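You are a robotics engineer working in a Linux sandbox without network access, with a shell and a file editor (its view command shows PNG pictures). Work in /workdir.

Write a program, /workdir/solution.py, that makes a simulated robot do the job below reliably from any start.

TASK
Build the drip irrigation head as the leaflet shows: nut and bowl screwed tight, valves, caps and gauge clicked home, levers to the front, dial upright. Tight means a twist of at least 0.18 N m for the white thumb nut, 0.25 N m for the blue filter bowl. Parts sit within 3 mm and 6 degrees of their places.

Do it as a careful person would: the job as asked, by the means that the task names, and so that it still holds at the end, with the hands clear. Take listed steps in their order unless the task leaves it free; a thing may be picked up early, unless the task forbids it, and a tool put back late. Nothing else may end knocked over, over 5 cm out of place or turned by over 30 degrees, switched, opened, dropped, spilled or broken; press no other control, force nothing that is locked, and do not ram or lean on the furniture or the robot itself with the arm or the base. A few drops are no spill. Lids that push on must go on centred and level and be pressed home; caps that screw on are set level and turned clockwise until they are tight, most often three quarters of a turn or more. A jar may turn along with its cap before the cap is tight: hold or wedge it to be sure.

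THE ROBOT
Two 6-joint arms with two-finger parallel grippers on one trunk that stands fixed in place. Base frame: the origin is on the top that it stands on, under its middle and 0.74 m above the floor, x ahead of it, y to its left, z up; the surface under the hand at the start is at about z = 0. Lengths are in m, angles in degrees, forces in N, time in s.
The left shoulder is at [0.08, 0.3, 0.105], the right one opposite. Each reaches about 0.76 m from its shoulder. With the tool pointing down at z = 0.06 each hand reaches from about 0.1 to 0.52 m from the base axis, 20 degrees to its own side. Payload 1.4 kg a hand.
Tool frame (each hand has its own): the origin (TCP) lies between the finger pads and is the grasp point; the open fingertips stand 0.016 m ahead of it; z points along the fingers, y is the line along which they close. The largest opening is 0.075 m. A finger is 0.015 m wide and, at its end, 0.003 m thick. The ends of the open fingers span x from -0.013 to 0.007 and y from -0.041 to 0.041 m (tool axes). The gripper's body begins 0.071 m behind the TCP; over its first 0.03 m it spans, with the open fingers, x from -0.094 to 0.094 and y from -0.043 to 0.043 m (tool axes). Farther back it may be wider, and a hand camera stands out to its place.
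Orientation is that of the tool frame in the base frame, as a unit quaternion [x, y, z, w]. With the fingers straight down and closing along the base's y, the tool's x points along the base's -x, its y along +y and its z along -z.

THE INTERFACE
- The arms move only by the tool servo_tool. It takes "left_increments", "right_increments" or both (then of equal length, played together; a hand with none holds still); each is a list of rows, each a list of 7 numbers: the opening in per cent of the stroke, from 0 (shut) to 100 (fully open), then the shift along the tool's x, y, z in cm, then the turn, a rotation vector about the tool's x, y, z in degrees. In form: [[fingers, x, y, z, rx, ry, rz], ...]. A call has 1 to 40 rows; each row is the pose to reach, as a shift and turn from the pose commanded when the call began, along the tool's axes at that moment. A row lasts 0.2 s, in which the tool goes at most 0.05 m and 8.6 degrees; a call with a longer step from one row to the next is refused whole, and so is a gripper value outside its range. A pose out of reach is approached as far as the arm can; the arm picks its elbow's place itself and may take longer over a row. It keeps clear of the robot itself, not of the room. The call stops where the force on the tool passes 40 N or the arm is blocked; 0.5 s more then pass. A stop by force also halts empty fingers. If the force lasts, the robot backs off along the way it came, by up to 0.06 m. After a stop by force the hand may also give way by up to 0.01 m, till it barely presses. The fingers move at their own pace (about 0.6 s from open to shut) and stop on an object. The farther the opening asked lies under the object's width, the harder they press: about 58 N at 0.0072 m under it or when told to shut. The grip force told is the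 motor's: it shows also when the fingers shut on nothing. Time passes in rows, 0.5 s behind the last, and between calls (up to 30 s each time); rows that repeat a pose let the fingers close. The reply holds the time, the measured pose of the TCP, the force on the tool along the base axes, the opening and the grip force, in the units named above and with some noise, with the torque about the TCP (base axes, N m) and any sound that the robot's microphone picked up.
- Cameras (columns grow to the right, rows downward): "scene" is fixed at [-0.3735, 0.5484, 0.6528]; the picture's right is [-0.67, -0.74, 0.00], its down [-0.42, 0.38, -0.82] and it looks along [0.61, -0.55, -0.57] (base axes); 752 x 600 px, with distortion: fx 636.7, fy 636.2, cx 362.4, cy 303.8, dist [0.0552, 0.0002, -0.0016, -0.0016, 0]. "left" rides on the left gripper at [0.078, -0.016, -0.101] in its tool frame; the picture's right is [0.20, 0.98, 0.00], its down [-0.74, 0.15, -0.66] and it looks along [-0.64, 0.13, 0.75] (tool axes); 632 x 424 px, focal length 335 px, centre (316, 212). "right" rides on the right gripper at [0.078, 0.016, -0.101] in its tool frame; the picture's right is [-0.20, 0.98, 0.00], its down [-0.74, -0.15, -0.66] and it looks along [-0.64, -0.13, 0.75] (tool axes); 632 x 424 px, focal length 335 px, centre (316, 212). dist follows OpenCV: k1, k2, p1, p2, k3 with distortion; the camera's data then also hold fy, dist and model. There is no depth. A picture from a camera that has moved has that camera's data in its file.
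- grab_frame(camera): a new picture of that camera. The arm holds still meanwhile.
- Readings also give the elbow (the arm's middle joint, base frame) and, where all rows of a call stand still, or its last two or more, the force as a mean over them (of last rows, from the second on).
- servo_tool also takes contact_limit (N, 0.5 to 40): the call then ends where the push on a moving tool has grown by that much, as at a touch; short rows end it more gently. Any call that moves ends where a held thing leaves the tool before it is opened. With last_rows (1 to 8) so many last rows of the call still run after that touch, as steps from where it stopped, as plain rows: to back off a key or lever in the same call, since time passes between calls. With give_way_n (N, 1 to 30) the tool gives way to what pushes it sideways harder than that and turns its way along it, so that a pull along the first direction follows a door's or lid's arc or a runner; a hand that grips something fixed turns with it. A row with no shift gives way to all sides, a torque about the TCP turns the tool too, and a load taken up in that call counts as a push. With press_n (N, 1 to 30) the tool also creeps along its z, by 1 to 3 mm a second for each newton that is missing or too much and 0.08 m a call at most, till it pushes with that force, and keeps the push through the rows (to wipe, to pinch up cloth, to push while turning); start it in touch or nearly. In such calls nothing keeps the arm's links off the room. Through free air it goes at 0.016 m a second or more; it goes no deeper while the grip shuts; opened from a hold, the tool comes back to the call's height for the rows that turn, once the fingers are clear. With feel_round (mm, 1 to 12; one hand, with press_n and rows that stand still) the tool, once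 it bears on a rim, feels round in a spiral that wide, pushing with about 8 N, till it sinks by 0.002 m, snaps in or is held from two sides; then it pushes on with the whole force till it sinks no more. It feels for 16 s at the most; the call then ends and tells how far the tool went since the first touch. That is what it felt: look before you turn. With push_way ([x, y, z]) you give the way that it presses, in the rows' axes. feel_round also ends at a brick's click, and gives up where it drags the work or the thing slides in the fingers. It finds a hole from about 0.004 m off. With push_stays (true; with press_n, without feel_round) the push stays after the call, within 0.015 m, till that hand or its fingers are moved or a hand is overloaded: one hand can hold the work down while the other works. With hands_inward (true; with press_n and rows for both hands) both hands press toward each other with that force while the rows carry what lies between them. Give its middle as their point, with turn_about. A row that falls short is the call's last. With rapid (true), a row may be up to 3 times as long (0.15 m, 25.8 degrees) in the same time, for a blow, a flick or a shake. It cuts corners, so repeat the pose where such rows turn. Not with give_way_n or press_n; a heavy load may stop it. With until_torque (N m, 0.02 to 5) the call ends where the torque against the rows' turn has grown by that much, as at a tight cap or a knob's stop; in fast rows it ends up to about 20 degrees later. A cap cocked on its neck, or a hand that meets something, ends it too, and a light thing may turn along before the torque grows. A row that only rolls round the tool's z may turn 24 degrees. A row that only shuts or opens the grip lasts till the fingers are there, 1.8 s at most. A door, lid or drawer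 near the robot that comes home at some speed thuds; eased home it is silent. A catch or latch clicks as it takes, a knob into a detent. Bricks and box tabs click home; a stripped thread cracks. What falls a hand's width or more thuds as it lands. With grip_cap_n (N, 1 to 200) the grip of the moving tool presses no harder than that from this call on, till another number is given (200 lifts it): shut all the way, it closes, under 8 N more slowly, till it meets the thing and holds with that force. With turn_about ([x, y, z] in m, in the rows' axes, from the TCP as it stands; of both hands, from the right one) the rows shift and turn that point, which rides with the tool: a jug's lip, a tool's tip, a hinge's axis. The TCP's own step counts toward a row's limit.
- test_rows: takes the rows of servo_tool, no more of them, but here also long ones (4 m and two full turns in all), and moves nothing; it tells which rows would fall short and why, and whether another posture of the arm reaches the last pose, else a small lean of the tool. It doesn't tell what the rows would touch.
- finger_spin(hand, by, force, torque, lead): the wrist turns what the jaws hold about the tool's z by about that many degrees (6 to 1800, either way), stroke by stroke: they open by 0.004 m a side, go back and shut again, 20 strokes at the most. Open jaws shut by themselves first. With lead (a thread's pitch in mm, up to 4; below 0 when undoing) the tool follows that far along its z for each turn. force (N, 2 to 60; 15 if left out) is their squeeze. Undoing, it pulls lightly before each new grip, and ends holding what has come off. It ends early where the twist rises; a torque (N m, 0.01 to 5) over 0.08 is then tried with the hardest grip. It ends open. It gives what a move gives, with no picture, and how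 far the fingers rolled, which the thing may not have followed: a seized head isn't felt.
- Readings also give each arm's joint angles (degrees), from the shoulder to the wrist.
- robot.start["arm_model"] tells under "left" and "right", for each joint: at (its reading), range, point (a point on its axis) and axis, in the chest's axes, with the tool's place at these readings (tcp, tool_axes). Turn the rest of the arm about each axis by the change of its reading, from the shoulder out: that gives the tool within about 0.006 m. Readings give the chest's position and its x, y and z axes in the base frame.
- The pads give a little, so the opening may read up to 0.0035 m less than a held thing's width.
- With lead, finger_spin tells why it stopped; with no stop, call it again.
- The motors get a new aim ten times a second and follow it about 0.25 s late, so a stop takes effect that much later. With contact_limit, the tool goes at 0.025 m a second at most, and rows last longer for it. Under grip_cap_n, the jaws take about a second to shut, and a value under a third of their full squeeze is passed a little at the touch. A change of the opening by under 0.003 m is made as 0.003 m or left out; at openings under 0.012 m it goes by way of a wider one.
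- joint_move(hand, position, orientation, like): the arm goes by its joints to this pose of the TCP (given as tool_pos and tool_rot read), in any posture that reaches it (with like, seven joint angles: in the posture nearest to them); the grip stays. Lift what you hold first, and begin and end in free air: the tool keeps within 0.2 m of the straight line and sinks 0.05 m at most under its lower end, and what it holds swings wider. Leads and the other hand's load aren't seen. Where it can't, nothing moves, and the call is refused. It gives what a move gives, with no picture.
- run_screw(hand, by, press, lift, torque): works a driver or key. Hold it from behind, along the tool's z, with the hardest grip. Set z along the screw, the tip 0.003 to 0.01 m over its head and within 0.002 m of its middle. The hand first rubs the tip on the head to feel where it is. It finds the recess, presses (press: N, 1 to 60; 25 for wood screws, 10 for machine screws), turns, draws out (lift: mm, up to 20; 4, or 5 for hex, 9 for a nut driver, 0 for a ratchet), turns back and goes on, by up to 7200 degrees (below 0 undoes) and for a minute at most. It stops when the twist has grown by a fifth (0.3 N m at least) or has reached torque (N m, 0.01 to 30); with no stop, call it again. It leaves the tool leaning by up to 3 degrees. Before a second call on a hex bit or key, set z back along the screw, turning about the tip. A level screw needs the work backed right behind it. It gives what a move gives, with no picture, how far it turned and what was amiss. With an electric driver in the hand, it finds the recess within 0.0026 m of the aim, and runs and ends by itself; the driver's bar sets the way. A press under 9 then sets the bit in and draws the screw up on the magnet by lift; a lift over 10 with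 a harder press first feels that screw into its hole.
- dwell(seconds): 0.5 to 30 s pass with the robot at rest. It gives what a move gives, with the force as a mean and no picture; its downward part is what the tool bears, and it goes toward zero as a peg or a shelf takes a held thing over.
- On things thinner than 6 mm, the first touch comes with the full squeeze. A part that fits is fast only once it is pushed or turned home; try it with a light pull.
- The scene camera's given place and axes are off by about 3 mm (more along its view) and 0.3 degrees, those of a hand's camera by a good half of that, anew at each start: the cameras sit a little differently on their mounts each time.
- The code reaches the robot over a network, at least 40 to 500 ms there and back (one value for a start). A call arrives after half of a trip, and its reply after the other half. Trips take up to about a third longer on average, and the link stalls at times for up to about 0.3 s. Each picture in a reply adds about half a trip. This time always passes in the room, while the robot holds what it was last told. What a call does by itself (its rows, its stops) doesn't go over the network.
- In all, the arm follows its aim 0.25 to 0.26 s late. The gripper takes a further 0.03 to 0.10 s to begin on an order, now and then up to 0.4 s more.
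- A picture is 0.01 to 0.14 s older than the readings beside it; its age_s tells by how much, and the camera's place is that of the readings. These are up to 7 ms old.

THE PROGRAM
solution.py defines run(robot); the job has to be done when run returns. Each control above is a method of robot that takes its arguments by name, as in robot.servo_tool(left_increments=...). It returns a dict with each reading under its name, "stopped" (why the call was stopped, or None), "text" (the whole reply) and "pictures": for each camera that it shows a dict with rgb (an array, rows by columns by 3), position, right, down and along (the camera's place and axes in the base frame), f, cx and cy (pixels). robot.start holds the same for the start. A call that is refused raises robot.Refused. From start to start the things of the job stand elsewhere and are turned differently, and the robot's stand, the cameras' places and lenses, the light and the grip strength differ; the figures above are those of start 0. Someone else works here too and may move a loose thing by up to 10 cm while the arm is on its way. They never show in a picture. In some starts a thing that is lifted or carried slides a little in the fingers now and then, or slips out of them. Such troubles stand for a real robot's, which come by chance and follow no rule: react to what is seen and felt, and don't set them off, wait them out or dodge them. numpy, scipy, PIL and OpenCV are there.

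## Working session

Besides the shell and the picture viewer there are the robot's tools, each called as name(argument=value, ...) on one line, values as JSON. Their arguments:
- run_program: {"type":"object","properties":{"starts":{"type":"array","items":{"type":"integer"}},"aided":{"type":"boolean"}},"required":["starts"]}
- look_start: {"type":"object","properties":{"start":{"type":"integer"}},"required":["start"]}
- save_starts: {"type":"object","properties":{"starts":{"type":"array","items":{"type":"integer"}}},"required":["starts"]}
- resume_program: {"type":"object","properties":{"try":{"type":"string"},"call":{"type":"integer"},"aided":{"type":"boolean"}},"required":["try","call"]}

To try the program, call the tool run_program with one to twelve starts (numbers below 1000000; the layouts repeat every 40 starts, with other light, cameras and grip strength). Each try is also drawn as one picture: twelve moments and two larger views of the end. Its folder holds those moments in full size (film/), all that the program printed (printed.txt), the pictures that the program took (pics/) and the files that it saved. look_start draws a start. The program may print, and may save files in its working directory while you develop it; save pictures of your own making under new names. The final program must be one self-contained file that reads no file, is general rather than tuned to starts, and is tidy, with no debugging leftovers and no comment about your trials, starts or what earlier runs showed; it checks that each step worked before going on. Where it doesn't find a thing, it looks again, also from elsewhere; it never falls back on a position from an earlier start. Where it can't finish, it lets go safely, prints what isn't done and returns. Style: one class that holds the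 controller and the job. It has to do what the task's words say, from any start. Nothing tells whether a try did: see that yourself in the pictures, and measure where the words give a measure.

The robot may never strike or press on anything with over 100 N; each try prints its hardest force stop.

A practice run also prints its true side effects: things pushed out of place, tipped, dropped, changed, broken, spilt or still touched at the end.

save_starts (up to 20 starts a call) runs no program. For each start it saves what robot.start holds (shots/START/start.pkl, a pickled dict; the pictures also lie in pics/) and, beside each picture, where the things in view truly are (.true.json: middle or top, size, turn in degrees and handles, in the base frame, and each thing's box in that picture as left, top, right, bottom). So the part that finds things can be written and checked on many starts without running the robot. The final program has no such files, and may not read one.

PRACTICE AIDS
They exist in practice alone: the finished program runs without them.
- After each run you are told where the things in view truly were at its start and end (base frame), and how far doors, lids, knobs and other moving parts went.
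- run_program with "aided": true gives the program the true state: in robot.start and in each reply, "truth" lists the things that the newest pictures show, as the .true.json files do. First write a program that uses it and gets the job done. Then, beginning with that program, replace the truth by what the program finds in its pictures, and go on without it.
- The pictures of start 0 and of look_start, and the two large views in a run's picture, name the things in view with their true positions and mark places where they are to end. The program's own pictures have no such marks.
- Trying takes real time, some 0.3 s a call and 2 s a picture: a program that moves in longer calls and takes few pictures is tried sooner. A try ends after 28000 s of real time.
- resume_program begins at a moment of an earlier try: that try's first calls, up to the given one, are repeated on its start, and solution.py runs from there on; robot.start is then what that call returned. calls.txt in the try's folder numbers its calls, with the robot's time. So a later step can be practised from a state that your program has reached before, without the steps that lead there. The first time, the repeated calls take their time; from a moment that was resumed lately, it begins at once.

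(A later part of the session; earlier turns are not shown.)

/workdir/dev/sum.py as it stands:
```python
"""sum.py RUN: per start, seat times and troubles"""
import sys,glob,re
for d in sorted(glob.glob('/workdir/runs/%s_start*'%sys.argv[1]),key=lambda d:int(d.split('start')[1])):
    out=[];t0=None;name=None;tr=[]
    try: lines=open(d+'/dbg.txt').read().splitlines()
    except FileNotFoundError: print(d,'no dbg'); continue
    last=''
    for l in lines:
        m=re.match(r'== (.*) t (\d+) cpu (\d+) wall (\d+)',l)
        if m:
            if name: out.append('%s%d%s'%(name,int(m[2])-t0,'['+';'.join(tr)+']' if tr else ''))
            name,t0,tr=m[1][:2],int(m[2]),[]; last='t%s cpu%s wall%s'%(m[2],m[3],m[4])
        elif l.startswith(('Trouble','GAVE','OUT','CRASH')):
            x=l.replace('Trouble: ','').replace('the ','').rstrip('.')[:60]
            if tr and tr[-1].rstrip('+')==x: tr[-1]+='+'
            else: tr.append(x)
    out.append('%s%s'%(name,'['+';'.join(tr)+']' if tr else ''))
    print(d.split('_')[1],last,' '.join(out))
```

run_program(starts=[255,278,240,241,243,245,246,247,248,251,254,256], aided=true)

```text
start 255: the program ran to its end; ended at 1398 s after 633 calls; force stops 0; side effects: none; picture: runs/034_start255/film.png
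truly, at the start (base frame, m): orange filter pack middle [0.162, 0.281, 0.007], turned 175.0 degrees; orange filter pack middle [0.388, 0.349, 0.007], turned -31.0 degrees; white thumb nut middle [0.31, 0.64, 0.008], turned 107.0 degrees; blue filter bowl middle [0.416, 0.541, 0.029], turned -175.0 degrees; small white cap middle [0.345, 0.284, 0.009], turned -96.0 degrees; pressure gauge middle [0.441, 0.216, 0.017], turned 113.0 degrees; red valve middle [0.392, -0.025, 0.042], turned -90.0 degrees; black outlet head middle [0.134, -0.017, 0.013], turned 25.0 degrees; blue valve middle [0.392, 0.105, 0.042], turned -90.0 degrees; black outlet head middle [0.179, -0.108, 0.016], turned -83.0 degrees; yellow valve middle [0.392, -0.09, 0.042], turned -90.0 degrees; black outlet head middle [0.198, -0.028, 0.016], turned -95.0 degrees; green valve middle [0.392, 0.04, 0.042], turned -90.0 degrees; black outlet head middle [0.289, -0.13, 0.013], turned -123.0 degrees; drip manifold middle [0.27, 0.23, 0.07], turned -90.0 degrees; leaflet middle [0.639, 0.061, 0.133], turned -93.0 degrees
truly, at the end (base frame, m): red sealing ring middle [0.271, 0.365, 0.053], turned -170.0 degrees; blue filter bowl middle [0.27, 0.365, 0.111], turned -124.0 degrees; small white cap middle [0.27, 0.365, 0.164], turned 9.0 degrees; pressure gauge middle [0.27, 0.28, 0.066], turned -89.0 degrees; red valve middle [0.262, 0.211, 0.078], turned -90.0 degrees; black outlet head middle [0.269, 0.055, 0.117], turned 3.0 degrees; blue valve middle [0.262, 0.159, 0.078], turned -91.0 degrees; black outlet head middle [0.27, 0.159, 0.116], turned -90.0 degrees; yellow valve middle [0.262, 0.107, 0.078], turned -91.0 degrees; black outlet head middle [0.27, 0.211, 0.116], turned -87.0 degrees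; green valve middle [0.262, 0.055, 0.078], turned -91.0 degrees; black outlet head middle [0.27, 0.107, 0.116], turned 2.0 degrees; drip manifold middle [0.27, 0.23, 0.07], turned -90.0 degrees

start 278: the program ran to its end; ended at 1496 s after 703 calls; force stops 0; side effects: none; picture: runs/034_start278/film.png
truly, at the start (base frame, m): red sealing ring middle [0.25, 0.22, 0.015], turned -90.0 degrees; orange filter pack middle [0.112, 0.114, 0.007], turned -90.0 degrees; orange filter pack middle [0.259, 0.338, 0.007], turned -165.0 degrees; orange filter pack middle [0.335, 0.434, 0.007], turned -98.0 degrees; white thumb nut middle [0.358, 0.25, 0.008], turned 117.0 degrees; blue filter bowl middle [0.46, 0.139, 0.029], turned 12.0 degrees; pressure gauge middle [0.398, -0.063, 0.02], turned 176.0 degrees; red valve middle [0.392, -0.325, 0.042], turned -90.0 degrees; black outlet head middle [0.148, -0.284, 0.013], turned 97.0 degrees; blue valve middle [0.392, -0.195, 0.042], turned -90.0 degrees; black outlet head middle [0.189, -0.376, 0.016], turned -117.0 degrees; yellow valve middle [0.392, -0.39, 0.042], turned -90.0 degrees; black outlet head middle [0.221, -0.329, 0.016], turned -85.0 degrees; green valve middle [0.392, -0.26, 0.042], turned -90.0 degrees; leaflet middle [0.623, -0.18, 0.133], turned -91.0 degrees; drip manifold middle [0.27, -0.07, 0.07], turned -90.0 degrees
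truly, at the end (base frame, m): red sealing ring middle [0.27, 0.064, 0.053], turned -99.0 degrees; blue filter bowl middle [0.27, 0.065, 0.111], turned 166.0 degrees; small white cap middle [0.27, 0.065, 0.164], turned 33.0 degrees; pressure gauge middle [0.27, -0.02, 0.066], turned -90.0 degrees; red valve middle [0.262, -0.091, 0.078], turned -89.0 degrees; black outlet head middle [0.27, -0.246, 0.116], turned 177.0 degrees; blue valve middle [0.262, -0.143, 0.078], turned -89.0 degrees; yellow valve middle [0.262, -0.194, 0.078], turned -88.0 degrees; black outlet head middle [0.27, -0.091, 0.116], turned -90.0 degrees; green valve middle [0.262, -0.246, 0.078], turned -89.0 degrees

start 240: the program ran to its end; ended at 1382 s after 628 calls; force stops 0; side effects: none; picture: runs/034_start240/film.png
truly, at the start (base frame, m): red sealing ring middle [0.25, 0.32, 0.015], turned -90.0 degrees; orange filter pack middle [0.14, 0.098, 0.007], turned -112.0 degrees; orange filter pack middle [0.636, 0.175, 0.007], turned -106.0 degrees; orange filter pack middle [0.492, 0.23, 0.007], turned -60.0 degrees; white thumb nut middle [0.207, 0.432, 0.008], turned -69.0 degrees; blue filter bowl middle [0.459, 0.331, 0.029], turned -3.0 degrees; small white cap middle [0.422, 0.072, 0.009], turned 136.0 degrees; pressure gauge middle [0.4, -0.015, 0.03], turned -90.0 degrees; red valve middle [0.392, -0.225, 0.042], turned -90.0 degrees; black outlet head middle [0.16, -0.259, 0.016], turned -105.0 degrees; blue valve middle [0.392, -0.095, 0.042], turned -90.0 degrees; black outlet head middle [0.162, -0.18, 0.016], turned -120.0 degrees; yellow valve middle [0.392, -0.29, 0.042], turned -90.0 degrees; black outlet head middle [0.212, -0.243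, 0.016], turned -97.0 degrees; green valve middle [0.392, -0.16, 0.042], turned -90.0 degrees; black outlet head middle [0.272, -0.29, 0.016], turned -127.0 degrees
truly, at the end (base frame, m): red sealing ring middle [0.271, 0.165, 0.053], turned -118.0 degrees; blue filter bowl middle [0.27, 0.165, 0.111], turned 152.0 degrees; small white cap middle [0.27, 0.165, 0.164], turned 137.0 degrees; pressure gauge middle [0.27, 0.08, 0.066], turned -90.0 degrees; red valve middle [0.262, 0.01, 0.078], turned -89.0 degrees; black outlet head middle [0.269, -0.146, 0.116], turned -92.0 degrees; blue valve middle [0.262, -0.042, 0.078], turned -89.0 degrees; black outlet head middle [0.27, -0.094, 0.116], turned -91.0 degrees; yellow valve middle [0.262, -0.094, 0.078], turned -90.0 degrees; black outlet head middle [0.27, -0.042, 0.116], turned -90.0 degrees; green valve middle [0.262, -0.146, 0.078], turned -89.0 degrees

start 241: the program ran to its end; ended at 1376 s after 648 calls; force stops 2, the hardest at 40 N; side effects: none; picture: runs/034_start241/film.png
truly, at the start (base frame, m): red sealing ring middle [0.25, 0.32, 0.015], turned -90.0 degrees; orange filter pack middle [0.385, 0.188, 0.007], turned -25.0 degrees; orange filter pack middle [0.502, 0.094, 0.007], turned -14.0 degrees; orange filter pack middle [0.095, 0.136, 0.007], turned -50.0 degrees; orange filter pack middle [0.366, 0.356, 0.007], turned 76.0 degrees; white thumb nut middle [0.253, 0.481, 0.008], turned 150.0 degrees; blue filter bowl middle [0.489, 0.284, 0.029], turned 168.0 degrees; small white cap middle [0.345, 0.03, 0.009], turned -98.0 degrees; pressure gauge middle [0.4, -0.015, 0.03], turned -90.0 degrees; red valve middle [0.392, -0.225, 0.042], turned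 -90.0 degrees; black outlet head middle [0.192, -0.127, 0.016], turned -78.0 degrees; blue valve middle [0.392, -0.095, 0.042], turned -90.0 degrees; black outlet head middle [0.265, -0.359, 0.013], turned -90.0 degrees; yellow valve middle [0.392, -0.29, 0.042], turned -90.0 degrees; black outlet head middle [0.241, -0.245, 0.016], turned -96.0 degrees; green valve middle [0.392, -0.16, 0.042], turned -90.0 degrees
truly, at the end (base frame, m): red sealing ring middle [0.27, 0.165, 0.053], turned -118.0 degrees; blue filter bowl middle [0.27, 0.165, 0.111], turned 148.0 degrees; small white cap middle [0.27, 0.165, 0.164], turned -54.0 degrees; pressure gauge middle [0.27, 0.08, 0.066], turned -89.0 degrees; red valve middle [0.262, 0.01, 0.078], turned -90.0 degrees; black outlet head middle [0.27, -0.042, 0.116], turned -93.0 degrees; blue valve middle [0.262, -0.042, 0.078], turned -89.0 degrees; black outlet head middle [0.27, -0.146, 0.116], turned -87.0 degrees; yellow valve middle [0.262, -0.094, 0.078], turned -89.0 degrees; black outlet head middle [0.27, 0.01, 0.116], turned -92.0 degrees; green valve middle [0.262, -0.146, 0.078], turned -90.0 degrees; black outlet head middle [0.27, -0.094, 0.116], turned -85.0 degrees

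start 243: the program ran to its end; ended at 1259 s after 583 calls; force stops 0; side effects: none; picture: runs/034_start243/film.png
truly, at the start (base frame, m): red sealing ring middle [0.25, 0.22, 0.015], turned -90.0 degrees; orange filter pack middle [0.47, -0.167, 0.007], turned 12.0 degrees; orange filter pack middle [0.382, 0.425, 0.007], turned 11.0 degrees; orange filter pack middle [0.407, 0.116, 0.007], turned -127.0 degrees; orange filter pack middle [0.322, 0.313, 0.007], turned 82.0 degrees; white thumb nut middle [0.273, 0.414, 0.008], turned 36.0 degrees; blue filter bowl middle [0.444, 0.249, 0.029], turned 91.0 degrees; pressure gauge middle [0.4, -0.115, 0.03], turned -90.0 degrees; red valve middle [0.392, -0.325, 0.042], turned -90.0 degrees; black outlet head middle [0.24, -0.359, 0.016], turned -81.0 degrees; blue valve middle [0.392, -0.195, 0.042], turned -90.0 degrees; black outlet head middle [0.166, -0.398, 0.016], turned -112.0 degrees; yellow valve middle [0.392, -0.39, 0.042], turned -90.0 degrees; black outlet head middle [0.291, -0.327, 0.016], turned -87.0 degrees; green valve middle [0.392, -0.26, 0.042], turned -90.0 degrees; black outlet head middle [0.302, -0.389, 0.016], turned -109.0 degrees
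truly, at the end (base frame, m): blue filter bowl middle [0.27, 0.065, 0.111], turned 146.0 degrees; small white cap middle [0.27, 0.065, 0.164], turned -40.0 degrees; pressure gauge middle [0.27, -0.02, 0.066], turned -90.0 degrees; red valve middle [0.262, -0.09, 0.078], turned -90.0 degrees; black outlet head middle [0.27, -0.09, 0.116], turned -88.0 degrees; blue valve middle [0.262, -0.142, 0.078], turned -89.0 degrees; black outlet head middle [0.27, -0.246, 0.116], turned -93.0 degrees; yellow valve middle [0.262, -0.194, 0.078], turned -89.0 degrees; black outlet head middle [0.27, -0.142, 0.117], turned -92.0 degrees; green valve middle [0.262, -0.246, 0.078], turned -89.0 degrees; black outlet head middle [0.27, -0.194, 0.117], turned -90.0 degrees

start 245: the program ran to its end; ended at 1752 s after 781 calls; force stops 0; side effects: none; picture: runs/034_start245/film.png
truly, at the start (base frame, m): red sealing ring middle [0.25, 0.27, 0.015], turned -90.0 degrees; orange filter pack middle [0.611, 0.083, 0.007], turned -34.0 degrees; orange filter pack middle [0.117, 0.055, 0.007], turned 167.0 degrees; orange filter pack middle [0.392, 0.099, 0.007], turned 151.0 degrees; orange filter pack middle [0.472, 0.388, 0.007], turned 21.0 degrees; white thumb nut middle [0.248, 0.448, 0.008], turned 145.0 degrees; blue filter bowl middle [0.407, 0.269, 0.029], turned 95.0 degrees; small white cap middle [0.357, 0.03, 0.009], turned -64.0 degrees; pressure gauge middle [0.4, -0.065, 0.03], turned -90.0 degrees; red valve middle [0.392, -0.275, 0.042], turned -90.0 degrees; black outlet head middle [0.133, -0.199, 0.013], turned 7.0 degrees; blue valve middle [0.392, -0.145, 0.042], turned -90.0 degrees; black outlet head middle [0.245, -0.288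, 0.013], turned -23.0 degrees; yellow valve middle [0.392, -0.34, 0.042], turned -90.0 degrees; black outlet head middle [0.299, -0.306, 0.016], turned -90.0 degrees; green valve middle [0.392, -0.21, 0.042], turned -90.0 degrees
truly, at the end (base frame, m): red sealing ring middle [0.27, 0.116, 0.053], turned -133.0 degrees; blue filter bowl middle [0.27, 0.115, 0.111], turned 158.0 degrees; small white cap middle [0.27, 0.115, 0.164], turned -19.0 degrees; pressure gauge middle [0.27, 0.03, 0.066], turned -90.0 degrees; red valve middle [0.262, -0.04, 0.078], turned -89.0 degrees; black outlet head middle [0.27, -0.144, 0.116], turned 177.0 degrees; blue valve middle [0.262, -0.092, 0.078], turned -89.0 degrees; black outlet head middle [0.27, -0.092, 0.116], turned -180.0 degrees; yellow valve middle [0.262, -0.144, 0.078], turned -88.0 degrees; black outlet head middle [0.27, -0.04, 0.116], turned -91.0 degrees; green valve middle [0.262, -0.196, 0.078], turned -89.0 degrees; black outlet head middle [0.27, -0.196, 0.116], turned -2.0 degrees

start 246: the program ran to its end; ended at 1458 s after 734 calls; force stops 1, the hardest at 40 N; side effects: none; picture: runs/034_start246/film.png
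truly, at the start (base frame, m): red sealing ring middle [0.25, 0.12, 0.015], turned -90.0 degrees; orange filter pack middle [0.377, 0.014, 0.007], turned -69.0 degrees; orange filter pack middle [0.154, 0.129, 0.007], turned 3.0 degrees; orange filter pack middle [0.338, 0.163, 0.007], turned -157.0 degrees; white thumb nut middle [0.348, 0.265, 0.008], turned -77.0 degrees; blue filter bowl middle [0.466, 0.156, 0.029], turned 139.0 degrees; pressure gauge middle [0.4, -0.215, 0.03], turned -90.0 degrees; red valve middle [0.392, -0.425, 0.042], turned -90.0 degrees; black outlet head middle [0.174, -0.309, 0.016], turned -84.0 degrees; blue valve middle [0.392, -0.295, 0.042], turned -90.0 degrees; black outlet head middle [0.117, -0.461, 0.013], turned -176.0 degrees; yellow valve middle [0.392, -0.49, 0.042], turned -90.0 degrees; black outlet head middle [0.295, -0.428, 0.016], turned -62.0 degrees; green valve middle [0.392, -0.36, 0.042], turned -90.0 degrees; black outlet head middle [0.216, -0.467, 0.013], turned 74.0 degrees; drip manifold middle [0.27, -0.17, 0.07], turned -90.0 degrees
truly, at the end (base frame, m): red sealing ring middle [0.27, -0.035, 0.053], turned -105.0 degrees; blue filter bowl middle [0.27, -0.035, 0.111], turned 52.0 degrees; pressure gauge middle [0.27, -0.12, 0.066], turned -90.0 degrees; red valve middle [0.262, -0.19, 0.078], turned -89.0 degrees; black outlet head middle [0.27, -0.242, 0.116], turned -92.0 degrees; blue valve middle [0.262, -0.242, 0.078], turned -89.0 degrees; black outlet head middle [0.27, -0.346, 0.117], turned 179.0 degrees; yellow valve middle [0.263, -0.294, 0.078], turned -89.0 degrees; black outlet head middle [0.27, -0.19, 0.116], turned -92.0 degrees; green valve middle [0.263, -0.346, 0.078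], turned -89.0 degrees; black outlet head middle [0.27, -0.294, 0.117], turned 180.0 degrees; drip manifold middle [0.27, -0.17, 0.07], turned -90.0 degrees

start 247: the program ran to its end; ended at 1619 s after 668 calls; force stops 0; side effects: none; picture: runs/034_start247/film.png
truly, at the start (base frame, m): red sealing ring middle [0.25, 0.02, 0.015], turned -90.0 degrees; orange filter pack middle [0.509, -0.421, 0.007], turned -135.0 degrees; orange filter pack middle [0.486, -0.221, 0.007], turned 19.0 degrees; orange filter pack middle [0.138, -0.024, 0.007], turned -3.0 degrees; white thumb nut middle [0.338, 0.046, 0.008], turned 38.0 degrees; blue filter bowl middle [0.416, -0.053, 0.056], turned -95.0 degrees; small white cap middle [0.392, -0.216, 0.009], turned 19.0 degrees; pressure gauge middle [0.4, -0.315, 0.03], turned -90.0 degrees; red valve middle [0.392, -0.525, 0.042], turned -90.0 degrees; black outlet head middle [0.113, -0.552, 0.013], turned -70.0 degrees; blue valve middle [0.392, -0.395, 0.042], turned -90.0 degrees; black outlet head middle [0.177, -0.597, 0.013], turned -8.0 degrees; yellow valve middle [0.392, -0.59, 0.042], turned -90.0 degrees; black outlet head middle [0.178, -0.455, 0.016], turned -63.0 degrees; green valve middle [0.392, -0.46, 0.042], turned -90.0 degrees; black outlet head middle [0.242, -0.631, 0.013], turned 36.0 degrees
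truly, at the end (base frame, m): red sealing ring middle [0.271, -0.134, 0.053], turned -66.0 degrees; orange filter pack middle [0.27, -0.135, 0.121], turned -136.0 degrees; orange filter pack middle [0.27, -0.135, 0.107], turned 8.0 degrees; white thumb nut middle [0.27, -0.135, 0.135], turned 34.0 degrees; blue filter bowl middle [0.27, -0.135, 0.111], turned -99.0 degrees; small white cap middle [0.27, -0.135, 0.164], turned 80.0 degrees; pressure gauge middle [0.27, -0.22, 0.066], turned -90.0 degrees; red valve middle [0.262, -0.29, 0.078], turned -89.0 degrees; black outlet head middle [0.269, -0.445, 0.116], turned 1.0 degrees; blue valve middle [0.262, -0.342, 0.078], turned -90.0 degrees; black outlet head middle [0.27, -0.342, 0.116], turned 88.0 degrees; yellow valve middle [0.262, -0.394, 0.078], turned -89.0 degrees; black outlet head middle [0.27, -0.29, 0.116], turned -1.0 degrees; green valve middle [0.262, -0.446, 0.078], turned -90.0 degrees; black outlet head middle [0.269, -0.394, 0.116], turned 178.0 degrees; drip manifold middle [0.27, -0.27, 0.07], turned -90.0 degrees

start 248: the program ran to its end; ended at 1408 s after 606 calls; force stops 0; side effects: none; picture: runs/034_start248/film.png
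truly, at the start (base frame, m): red sealing ring middle [0.25, 0.22, 0.015], turned -90.0 degrees; orange filter pack middle [0.466, -0.183, 0.007], turned 168.0 degrees; orange filter pack middle [0.497, 0.245, 0.007], turned 120.0 degrees; orange filter pack middle [0.165, 0.12, 0.007], turned -152.0 degrees; white thumb nut middle [0.354, 0.262, 0.008], turned -68.0 degrees; blue filter bowl middle [0.389, 0.159, 0.056], turned -86.0 degrees; pressure gauge middle [0.4, -0.115, 0.03], turned -90.0 degrees; red valve middle [0.392, -0.325, 0.042], turned -90.0 degrees; black outlet head middle [0.27, -0.331, 0.016], turned -53.0 degrees; blue valve middle [0.392, -0.195, 0.042], turned -90.0 degrees; black outlet head middle [0.167, -0.43, 0.016], turned -59.0 degrees; yellow valve middle [0.392, -0.39, 0.042], turned -90.0 degrees; black outlet head middle [0.324, -0.331, 0.013], turned 12.0 degrees; green valve middle [0.392, -0.26, 0.042], turned -90.0 degrees; black outlet head middle [0.258, -0.44, 0.016], turned -74.0 degrees; leaflet middle [0.645, -0.143, 0.133], turned -87.0 degrees
truly, at the end (base frame, m): red sealing ring middle [0.269, 0.065, 0.053], turned -138.0 degrees; blue filter bowl middle [0.27, 0.065, 0.111], turned -92.0 degrees; small white cap middle [0.27, 0.065, 0.164], turned 123.0 degrees; pressure gauge middle [0.27, -0.02, 0.066], turned -90.0 degrees; red valve middle [0.262, -0.09, 0.078], turned -89.0 degrees; black outlet head middle [0.27, -0.194, 0.116], turned -90.0 degrees; blue valve middle [0.262, -0.142, 0.078], turned -89.0 degrees; black outlet head middle [0.27, -0.09, 0.116], turned -89.0 degrees; yellow valve middle [0.262, -0.194, 0.078], turned -90.0 degrees; black outlet head middle [0.269, -0.246, 0.116],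 turned -2.0 degrees; green valve middle [0.262, -0.246, 0.078], turned -89.0 degrees; black outlet head middle [0.27, -0.142, 0.116], turned -4.0 degrees

start 251: the program ran to its end; ended at 1582 s after 693 calls; force stops 1, the hardest at 40 N; side effects: none; picture: runs/034_start251/film.png
truly, at the start (base frame, m): red sealing ring middle [0.25, 0.27, 0.015], turned -90.0 degrees; orange filter pack middle [0.479, 0.066, 0.007], turned -84.0 degrees; orange filter pack middle [0.581, 0.201, 0.007], turned -155.0 degrees; orange filter pack middle [0.388, 0.281, 0.007], turned -166.0 degrees; orange filter pack middle [0.433, 0.399, 0.007], turned 167.0 degrees; white thumb nut middle [0.397, 0.198, 0.008], turned 161.0 degrees; blue filter bowl middle [0.47, 0.23, 0.056], turned -102.0 degrees; small white cap middle [0.361, 0.023, 0.009], turned 79.0 degrees; red valve middle [0.392, -0.275, 0.042], turned -90.0 degrees; black outlet head middle [0.162, -0.234, 0.016], turned -75.0 degrees; blue valve middle [0.392, -0.145, 0.042], turned -90.0 degrees; black outlet head middle [0.176, -0.385, 0.013], turned 115.0 degrees; yellow valve middle [0.392, -0.34, 0.042], turned -90.0 degrees; black outlet head middle [0.186, -0.286, 0.016], turned -75.0 degrees; green valve middle [0.392, -0.21, 0.042], turned -90.0 degrees; black outlet head middle [0.304, -0.288, 0.013], turned -170.0 degrees
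truly, at the end (base frame, m): red sealing ring middle [0.27, 0.115, 0.053], turned 175.0 degrees; blue filter bowl middle [0.27, 0.115, 0.111], turned -107.0 degrees; small white cap middle [0.27, 0.115, 0.164], turned 124.0 degrees; pressure gauge middle [0.27, 0.03, 0.066], turned -90.0 degrees; red valve middle [0.262, -0.04, 0.078], turned -90.0 degrees; black outlet head middle [0.27, -0.092, 0.116], turned -88.0 degrees; blue valve middle [0.262, -0.092, 0.078], turned -89.0 degrees; black outlet head middle [0.27, -0.144, 0.116], turned 180.0 degrees; yellow valve middle [0.262, -0.144, 0.078], turned -89.0 degrees; black outlet head middle [0.27, -0.04, 0.116], turned 2.0 degrees; green valve middle [0.262, -0.196, 0.078], turned -90.0 degrees; black outlet head middle [0.268, -0.196, 0.116], turned -90.0 degrees

start 254: the program ran to its end; ended at 1303 s after 630 calls; force stops 0; side effects: none; picture: runs/034_start254/film.png
truly, at the start (base frame, m): red sealing ring middle [0.25, 0.02, 0.015], turned -90.0 degrees; orange filter pack middle [0.548, 0.045, 0.007], turned -171.0 degrees; orange filter pack middle [0.518, 0.121, 0.007], turned -38.0 degrees; orange filter pack middle [0.412, -0.12, 0.007], turned 8.0 degrees; orange filter pack middle [0.47, -0.307, 0.007], turned -108.0 degrees; white thumb nut middle [0.402, 0.099, 0.008], turned 59.0 degrees; blue filter bowl middle [0.41, 0.003, 0.056], turned -106.0 degrees; small white cap middle [0.356, -0.177, 0.009], turned -90.0 degrees; pressure gauge middle [0.4, -0.315, 0.03], turned -90.0 degrees; red valve middle [0.392, -0.525, 0.042], turned -90.0 degrees; black outlet head middle [0.134, -0.509, 0.016], turned -70.0 degrees; blue valve middle [0.392, -0.395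, 0.042], turned -90.0 degrees; black outlet head middle [0.14, -0.592, 0.013], turned -132.0 degrees; yellow valve middle [0.392, -0.59, 0.042], turned -90.0 degrees; black outlet head middle [0.342, -0.553, 0.016], turned -95.0 degrees; green valve middle [0.392, -0.46, 0.042], turned -90.0 degrees
truly, at the end (base frame, m): red sealing ring middle [0.271, -0.135, 0.053], turned -42.0 degrees; orange filter pack middle [0.271, -0.135, 0.121], turned -173.0 degrees; orange filter pack middle [0.271, -0.135, 0.107], turned -69.0 degrees; orange filter pack middle [0.27, -0.135, 0.079], turned 7.0 degrees; orange filter pack middle [0.271, -0.135, 0.093], turned -109.0 degrees; white thumb nut middle [0.27, -0.135, 0.135], turned 55.0 degrees; blue filter bowl middle [0.27, -0.135, 0.111], turned -111.0 degrees; small white cap middle [0.27, -0.135, 0.164], turned 0.0 degrees; pressure gauge middle [0.27, -0.22, 0.066], turned -90.0 degrees; red valve middle [0.262, -0.29, 0.078], turned -90.0 degrees; black outlet head middle [0.27, -0.29, 0.116], turned -88.0 degrees; blue valve middle [0.262, -0.342, 0.078], turned -90.0 degrees; black outlet head middle [0.27, -0.445, 0.116], turned 88.0 degrees; yellow valve middle [0.262, -0.394, 0.078], turned -90.0 degrees; black outlet head middle [0.269, -0.342, 0.116], turned -89.0 degrees; green valve middle [0.262, -0.446, 0.078], turned -89.0 degrees

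start 256: the program ran to its end; ended at 1646 s after 653 calls; force stops 0; side effects: none; picture: runs/034_start256/film.png
truly, at the start (base frame, m): red sealing ring middle [0.25, 0.52, 0.015], turned -90.0 degrees; orange filter pack middle [0.126, 0.142, 0.007], turned -65.0 degrees; orange filter pack middle [0.222, 0.7, 0.007], turned 64.0 degrees; orange filter pack middle [0.432, 0.501, 0.007], turned 30.0 degrees; orange filter pack middle [0.399, 0.672, 0.007], turned -116.0 degrees; white thumb nut middle [0.309, 0.607, 0.008], turned -58.0 degrees; blue filter bowl middle [0.346, 0.511, 0.056], turned -113.0 degrees; small white cap middle [0.387, 0.295, 0.009], turned 62.0 degrees; pressure gauge middle [0.4, 0.185, 0.03], turned -90.0 degrees; red valve middle [0.392, -0.025, 0.042], turned -90.0 degrees; black outlet head middle [0.119, -0.053, 0.013], turned 159.0 degrees; blue valve middle [0.392, 0.105, 0.042], turned -90.0 degrees; black outlet head middle [0.238, -0.097, 0.013], turned 173.0 degrees; yellow valve middle [0.392, -0.09, 0.042], turned -90.0 degrees; black outlet head middle [0.296, -0.042, 0.013], turned 40.0 degrees; green valve middle [0.392, 0.04, 0.042], turned -90.0 degrees
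truly, at the end (base frame, m): red sealing ring middle [0.271, 0.366, 0.053], turned -91.0 degrees; blue filter bowl middle [0.27, 0.365, 0.111], turned -118.0 degrees; small white cap middle [0.27, 0.365, 0.164], turned 48.0 degrees; pressure gauge middle [0.27, 0.28, 0.066], turned -90.0 degrees; red valve middle [0.262, 0.21, 0.078], turned -91.0 degrees; black outlet head middle [0.27, 0.054, 0.116], turned -89.0 degrees; blue valve middle [0.262, 0.158, 0.078], turned -91.0 degrees; black outlet head middle [0.27, 0.106, 0.116], turned -88.0 degrees; yellow valve middle [0.262, 0.106, 0.078], turned -90.0 degrees; black outlet head middle [0.27, 0.158, 0.116], turned 90.0 degrees; green valve middle [0.262, 0.054, 0.078], turned -90.0 degrees; black outlet head middle [0.27, 0.21, 0.116], turned -90.0 degrees; drip manifold middle [0.27, 0.23, 0.07], turned -90.0 degrees
```

```bash
cd /workdir && python3 dev/sum.py 034 2>&1 | cut -c1-260 | head -80
```

```text
start240 t1379 cpu56 wall2206 ri71 pa38 pa40 pa48 pa44 nu307 bo260 ga49 ca50 re52 bl51 ye43 gr42 he47 he52 he42 he45 en
start241 t1370 cpu67 wall2123 ri70 pa46 pa43 pa41 pa38 nu302 bo228[bowl slipped out of fingers] ga50 ca43 re45 bl44 ye44 gr37 he45 he44 he72 he74 en
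start243 t1256 cpu42 wall1973 ri64 pa44 pa47 pa44 pa51 nu308 bo199 ga46 ca58 re50 bl49 ye35 gr36 he44 he37 he38 he43 en
start245 t1749 cpu97 wall2645 ri63 pa46 pa49 pa48 pa52[pack is not where it was seen] nu366 bo210 ga59 ca83 re64 bl44 ye48 gr50 he53 he154[fingers do not get round part] he133 he121 en
start246 t1456 cpu61 wall2260 ri75 pa43 pa63[fingers did not close on pack (gap 0 mm);pack is not where it was seen] pa58 pa53 nu330 bo241[right arm fell short] ga54 ca50 re46 bl46 ye45 gr37 he42 he56[fingers do not get round part] he79 he71 en
start247 t1616 cpu82 wall2367 ri61 pa55 pa48 pa49 pa55 nu316 bo215 ga51 ca53 re56 bl46 ye48 gr42 he49 he89 he97 he119 en
start248 t1405 cpu53 wall2237 ri64 pa44 pa54 pa55 pa53 nu303 bo198 ga58 ca57 re52 bl49 ye49 gr45 he57 he47 he49 he72 en
start251 t1578 cpu76 wall2385 ri66 pa44 pa51 pa64[pack is not where it was seen] pa83[pack is not where it was seen+] nu343 bo202 ga65 ca51 re53 bl49 ye48 gr46 he58 he54 he94 he127 en
start254 t1300 cpu44 wall2035 ri52 pa44 pa40 pa58 pa45 nu332 bo202 ga41 ca43 re42 bl39 ye48 gr42 he47 he43 he38 he78 en
start255 t1394 cpu71 wall2201 ri74 pa36 pa33 pa47 pa37 nu287 bo196 ga80 ca44 re50 bl47 ye57 gr47 he45 he42 he81 he121 en
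start256 t1641 cpu65 wall2502 ri92 pa59[pack is not where it was seen] pa55 pa57 pa49 nu312 bo219 ga49 ca54 re51 bl50 ye64 gr65 he54 he98 he116 he109 en
start278 t1493 cpu86 wall2280 ri59 pa39 pa58 pa35 pa46 nu298 bo246 ga72 ca46 re51 bl42 ye43 gr38 he54 he48 he117 he117 en
```

```bash
cd /workdir && ls && wc -l src/*
```

```text
dev
kin.py
mont.py
pics
runs
shots
solution.py
src
src_bak_025
src_bak_026
src_bak_027
src_bak_031
src_bak_032
src_bak_034
start0
tab.py
v
   103 src/00_head.py
   190 src/10_models.py
   278 src/20_vision.py
    73 src/25_find.py
   247 src/26_parts.py
   244 src/30_arm.py
   581 src/40_job.py
   164 src/50_plan.py
   463 src/60_do.py
     4 src/90_run.py
  2347 total
```

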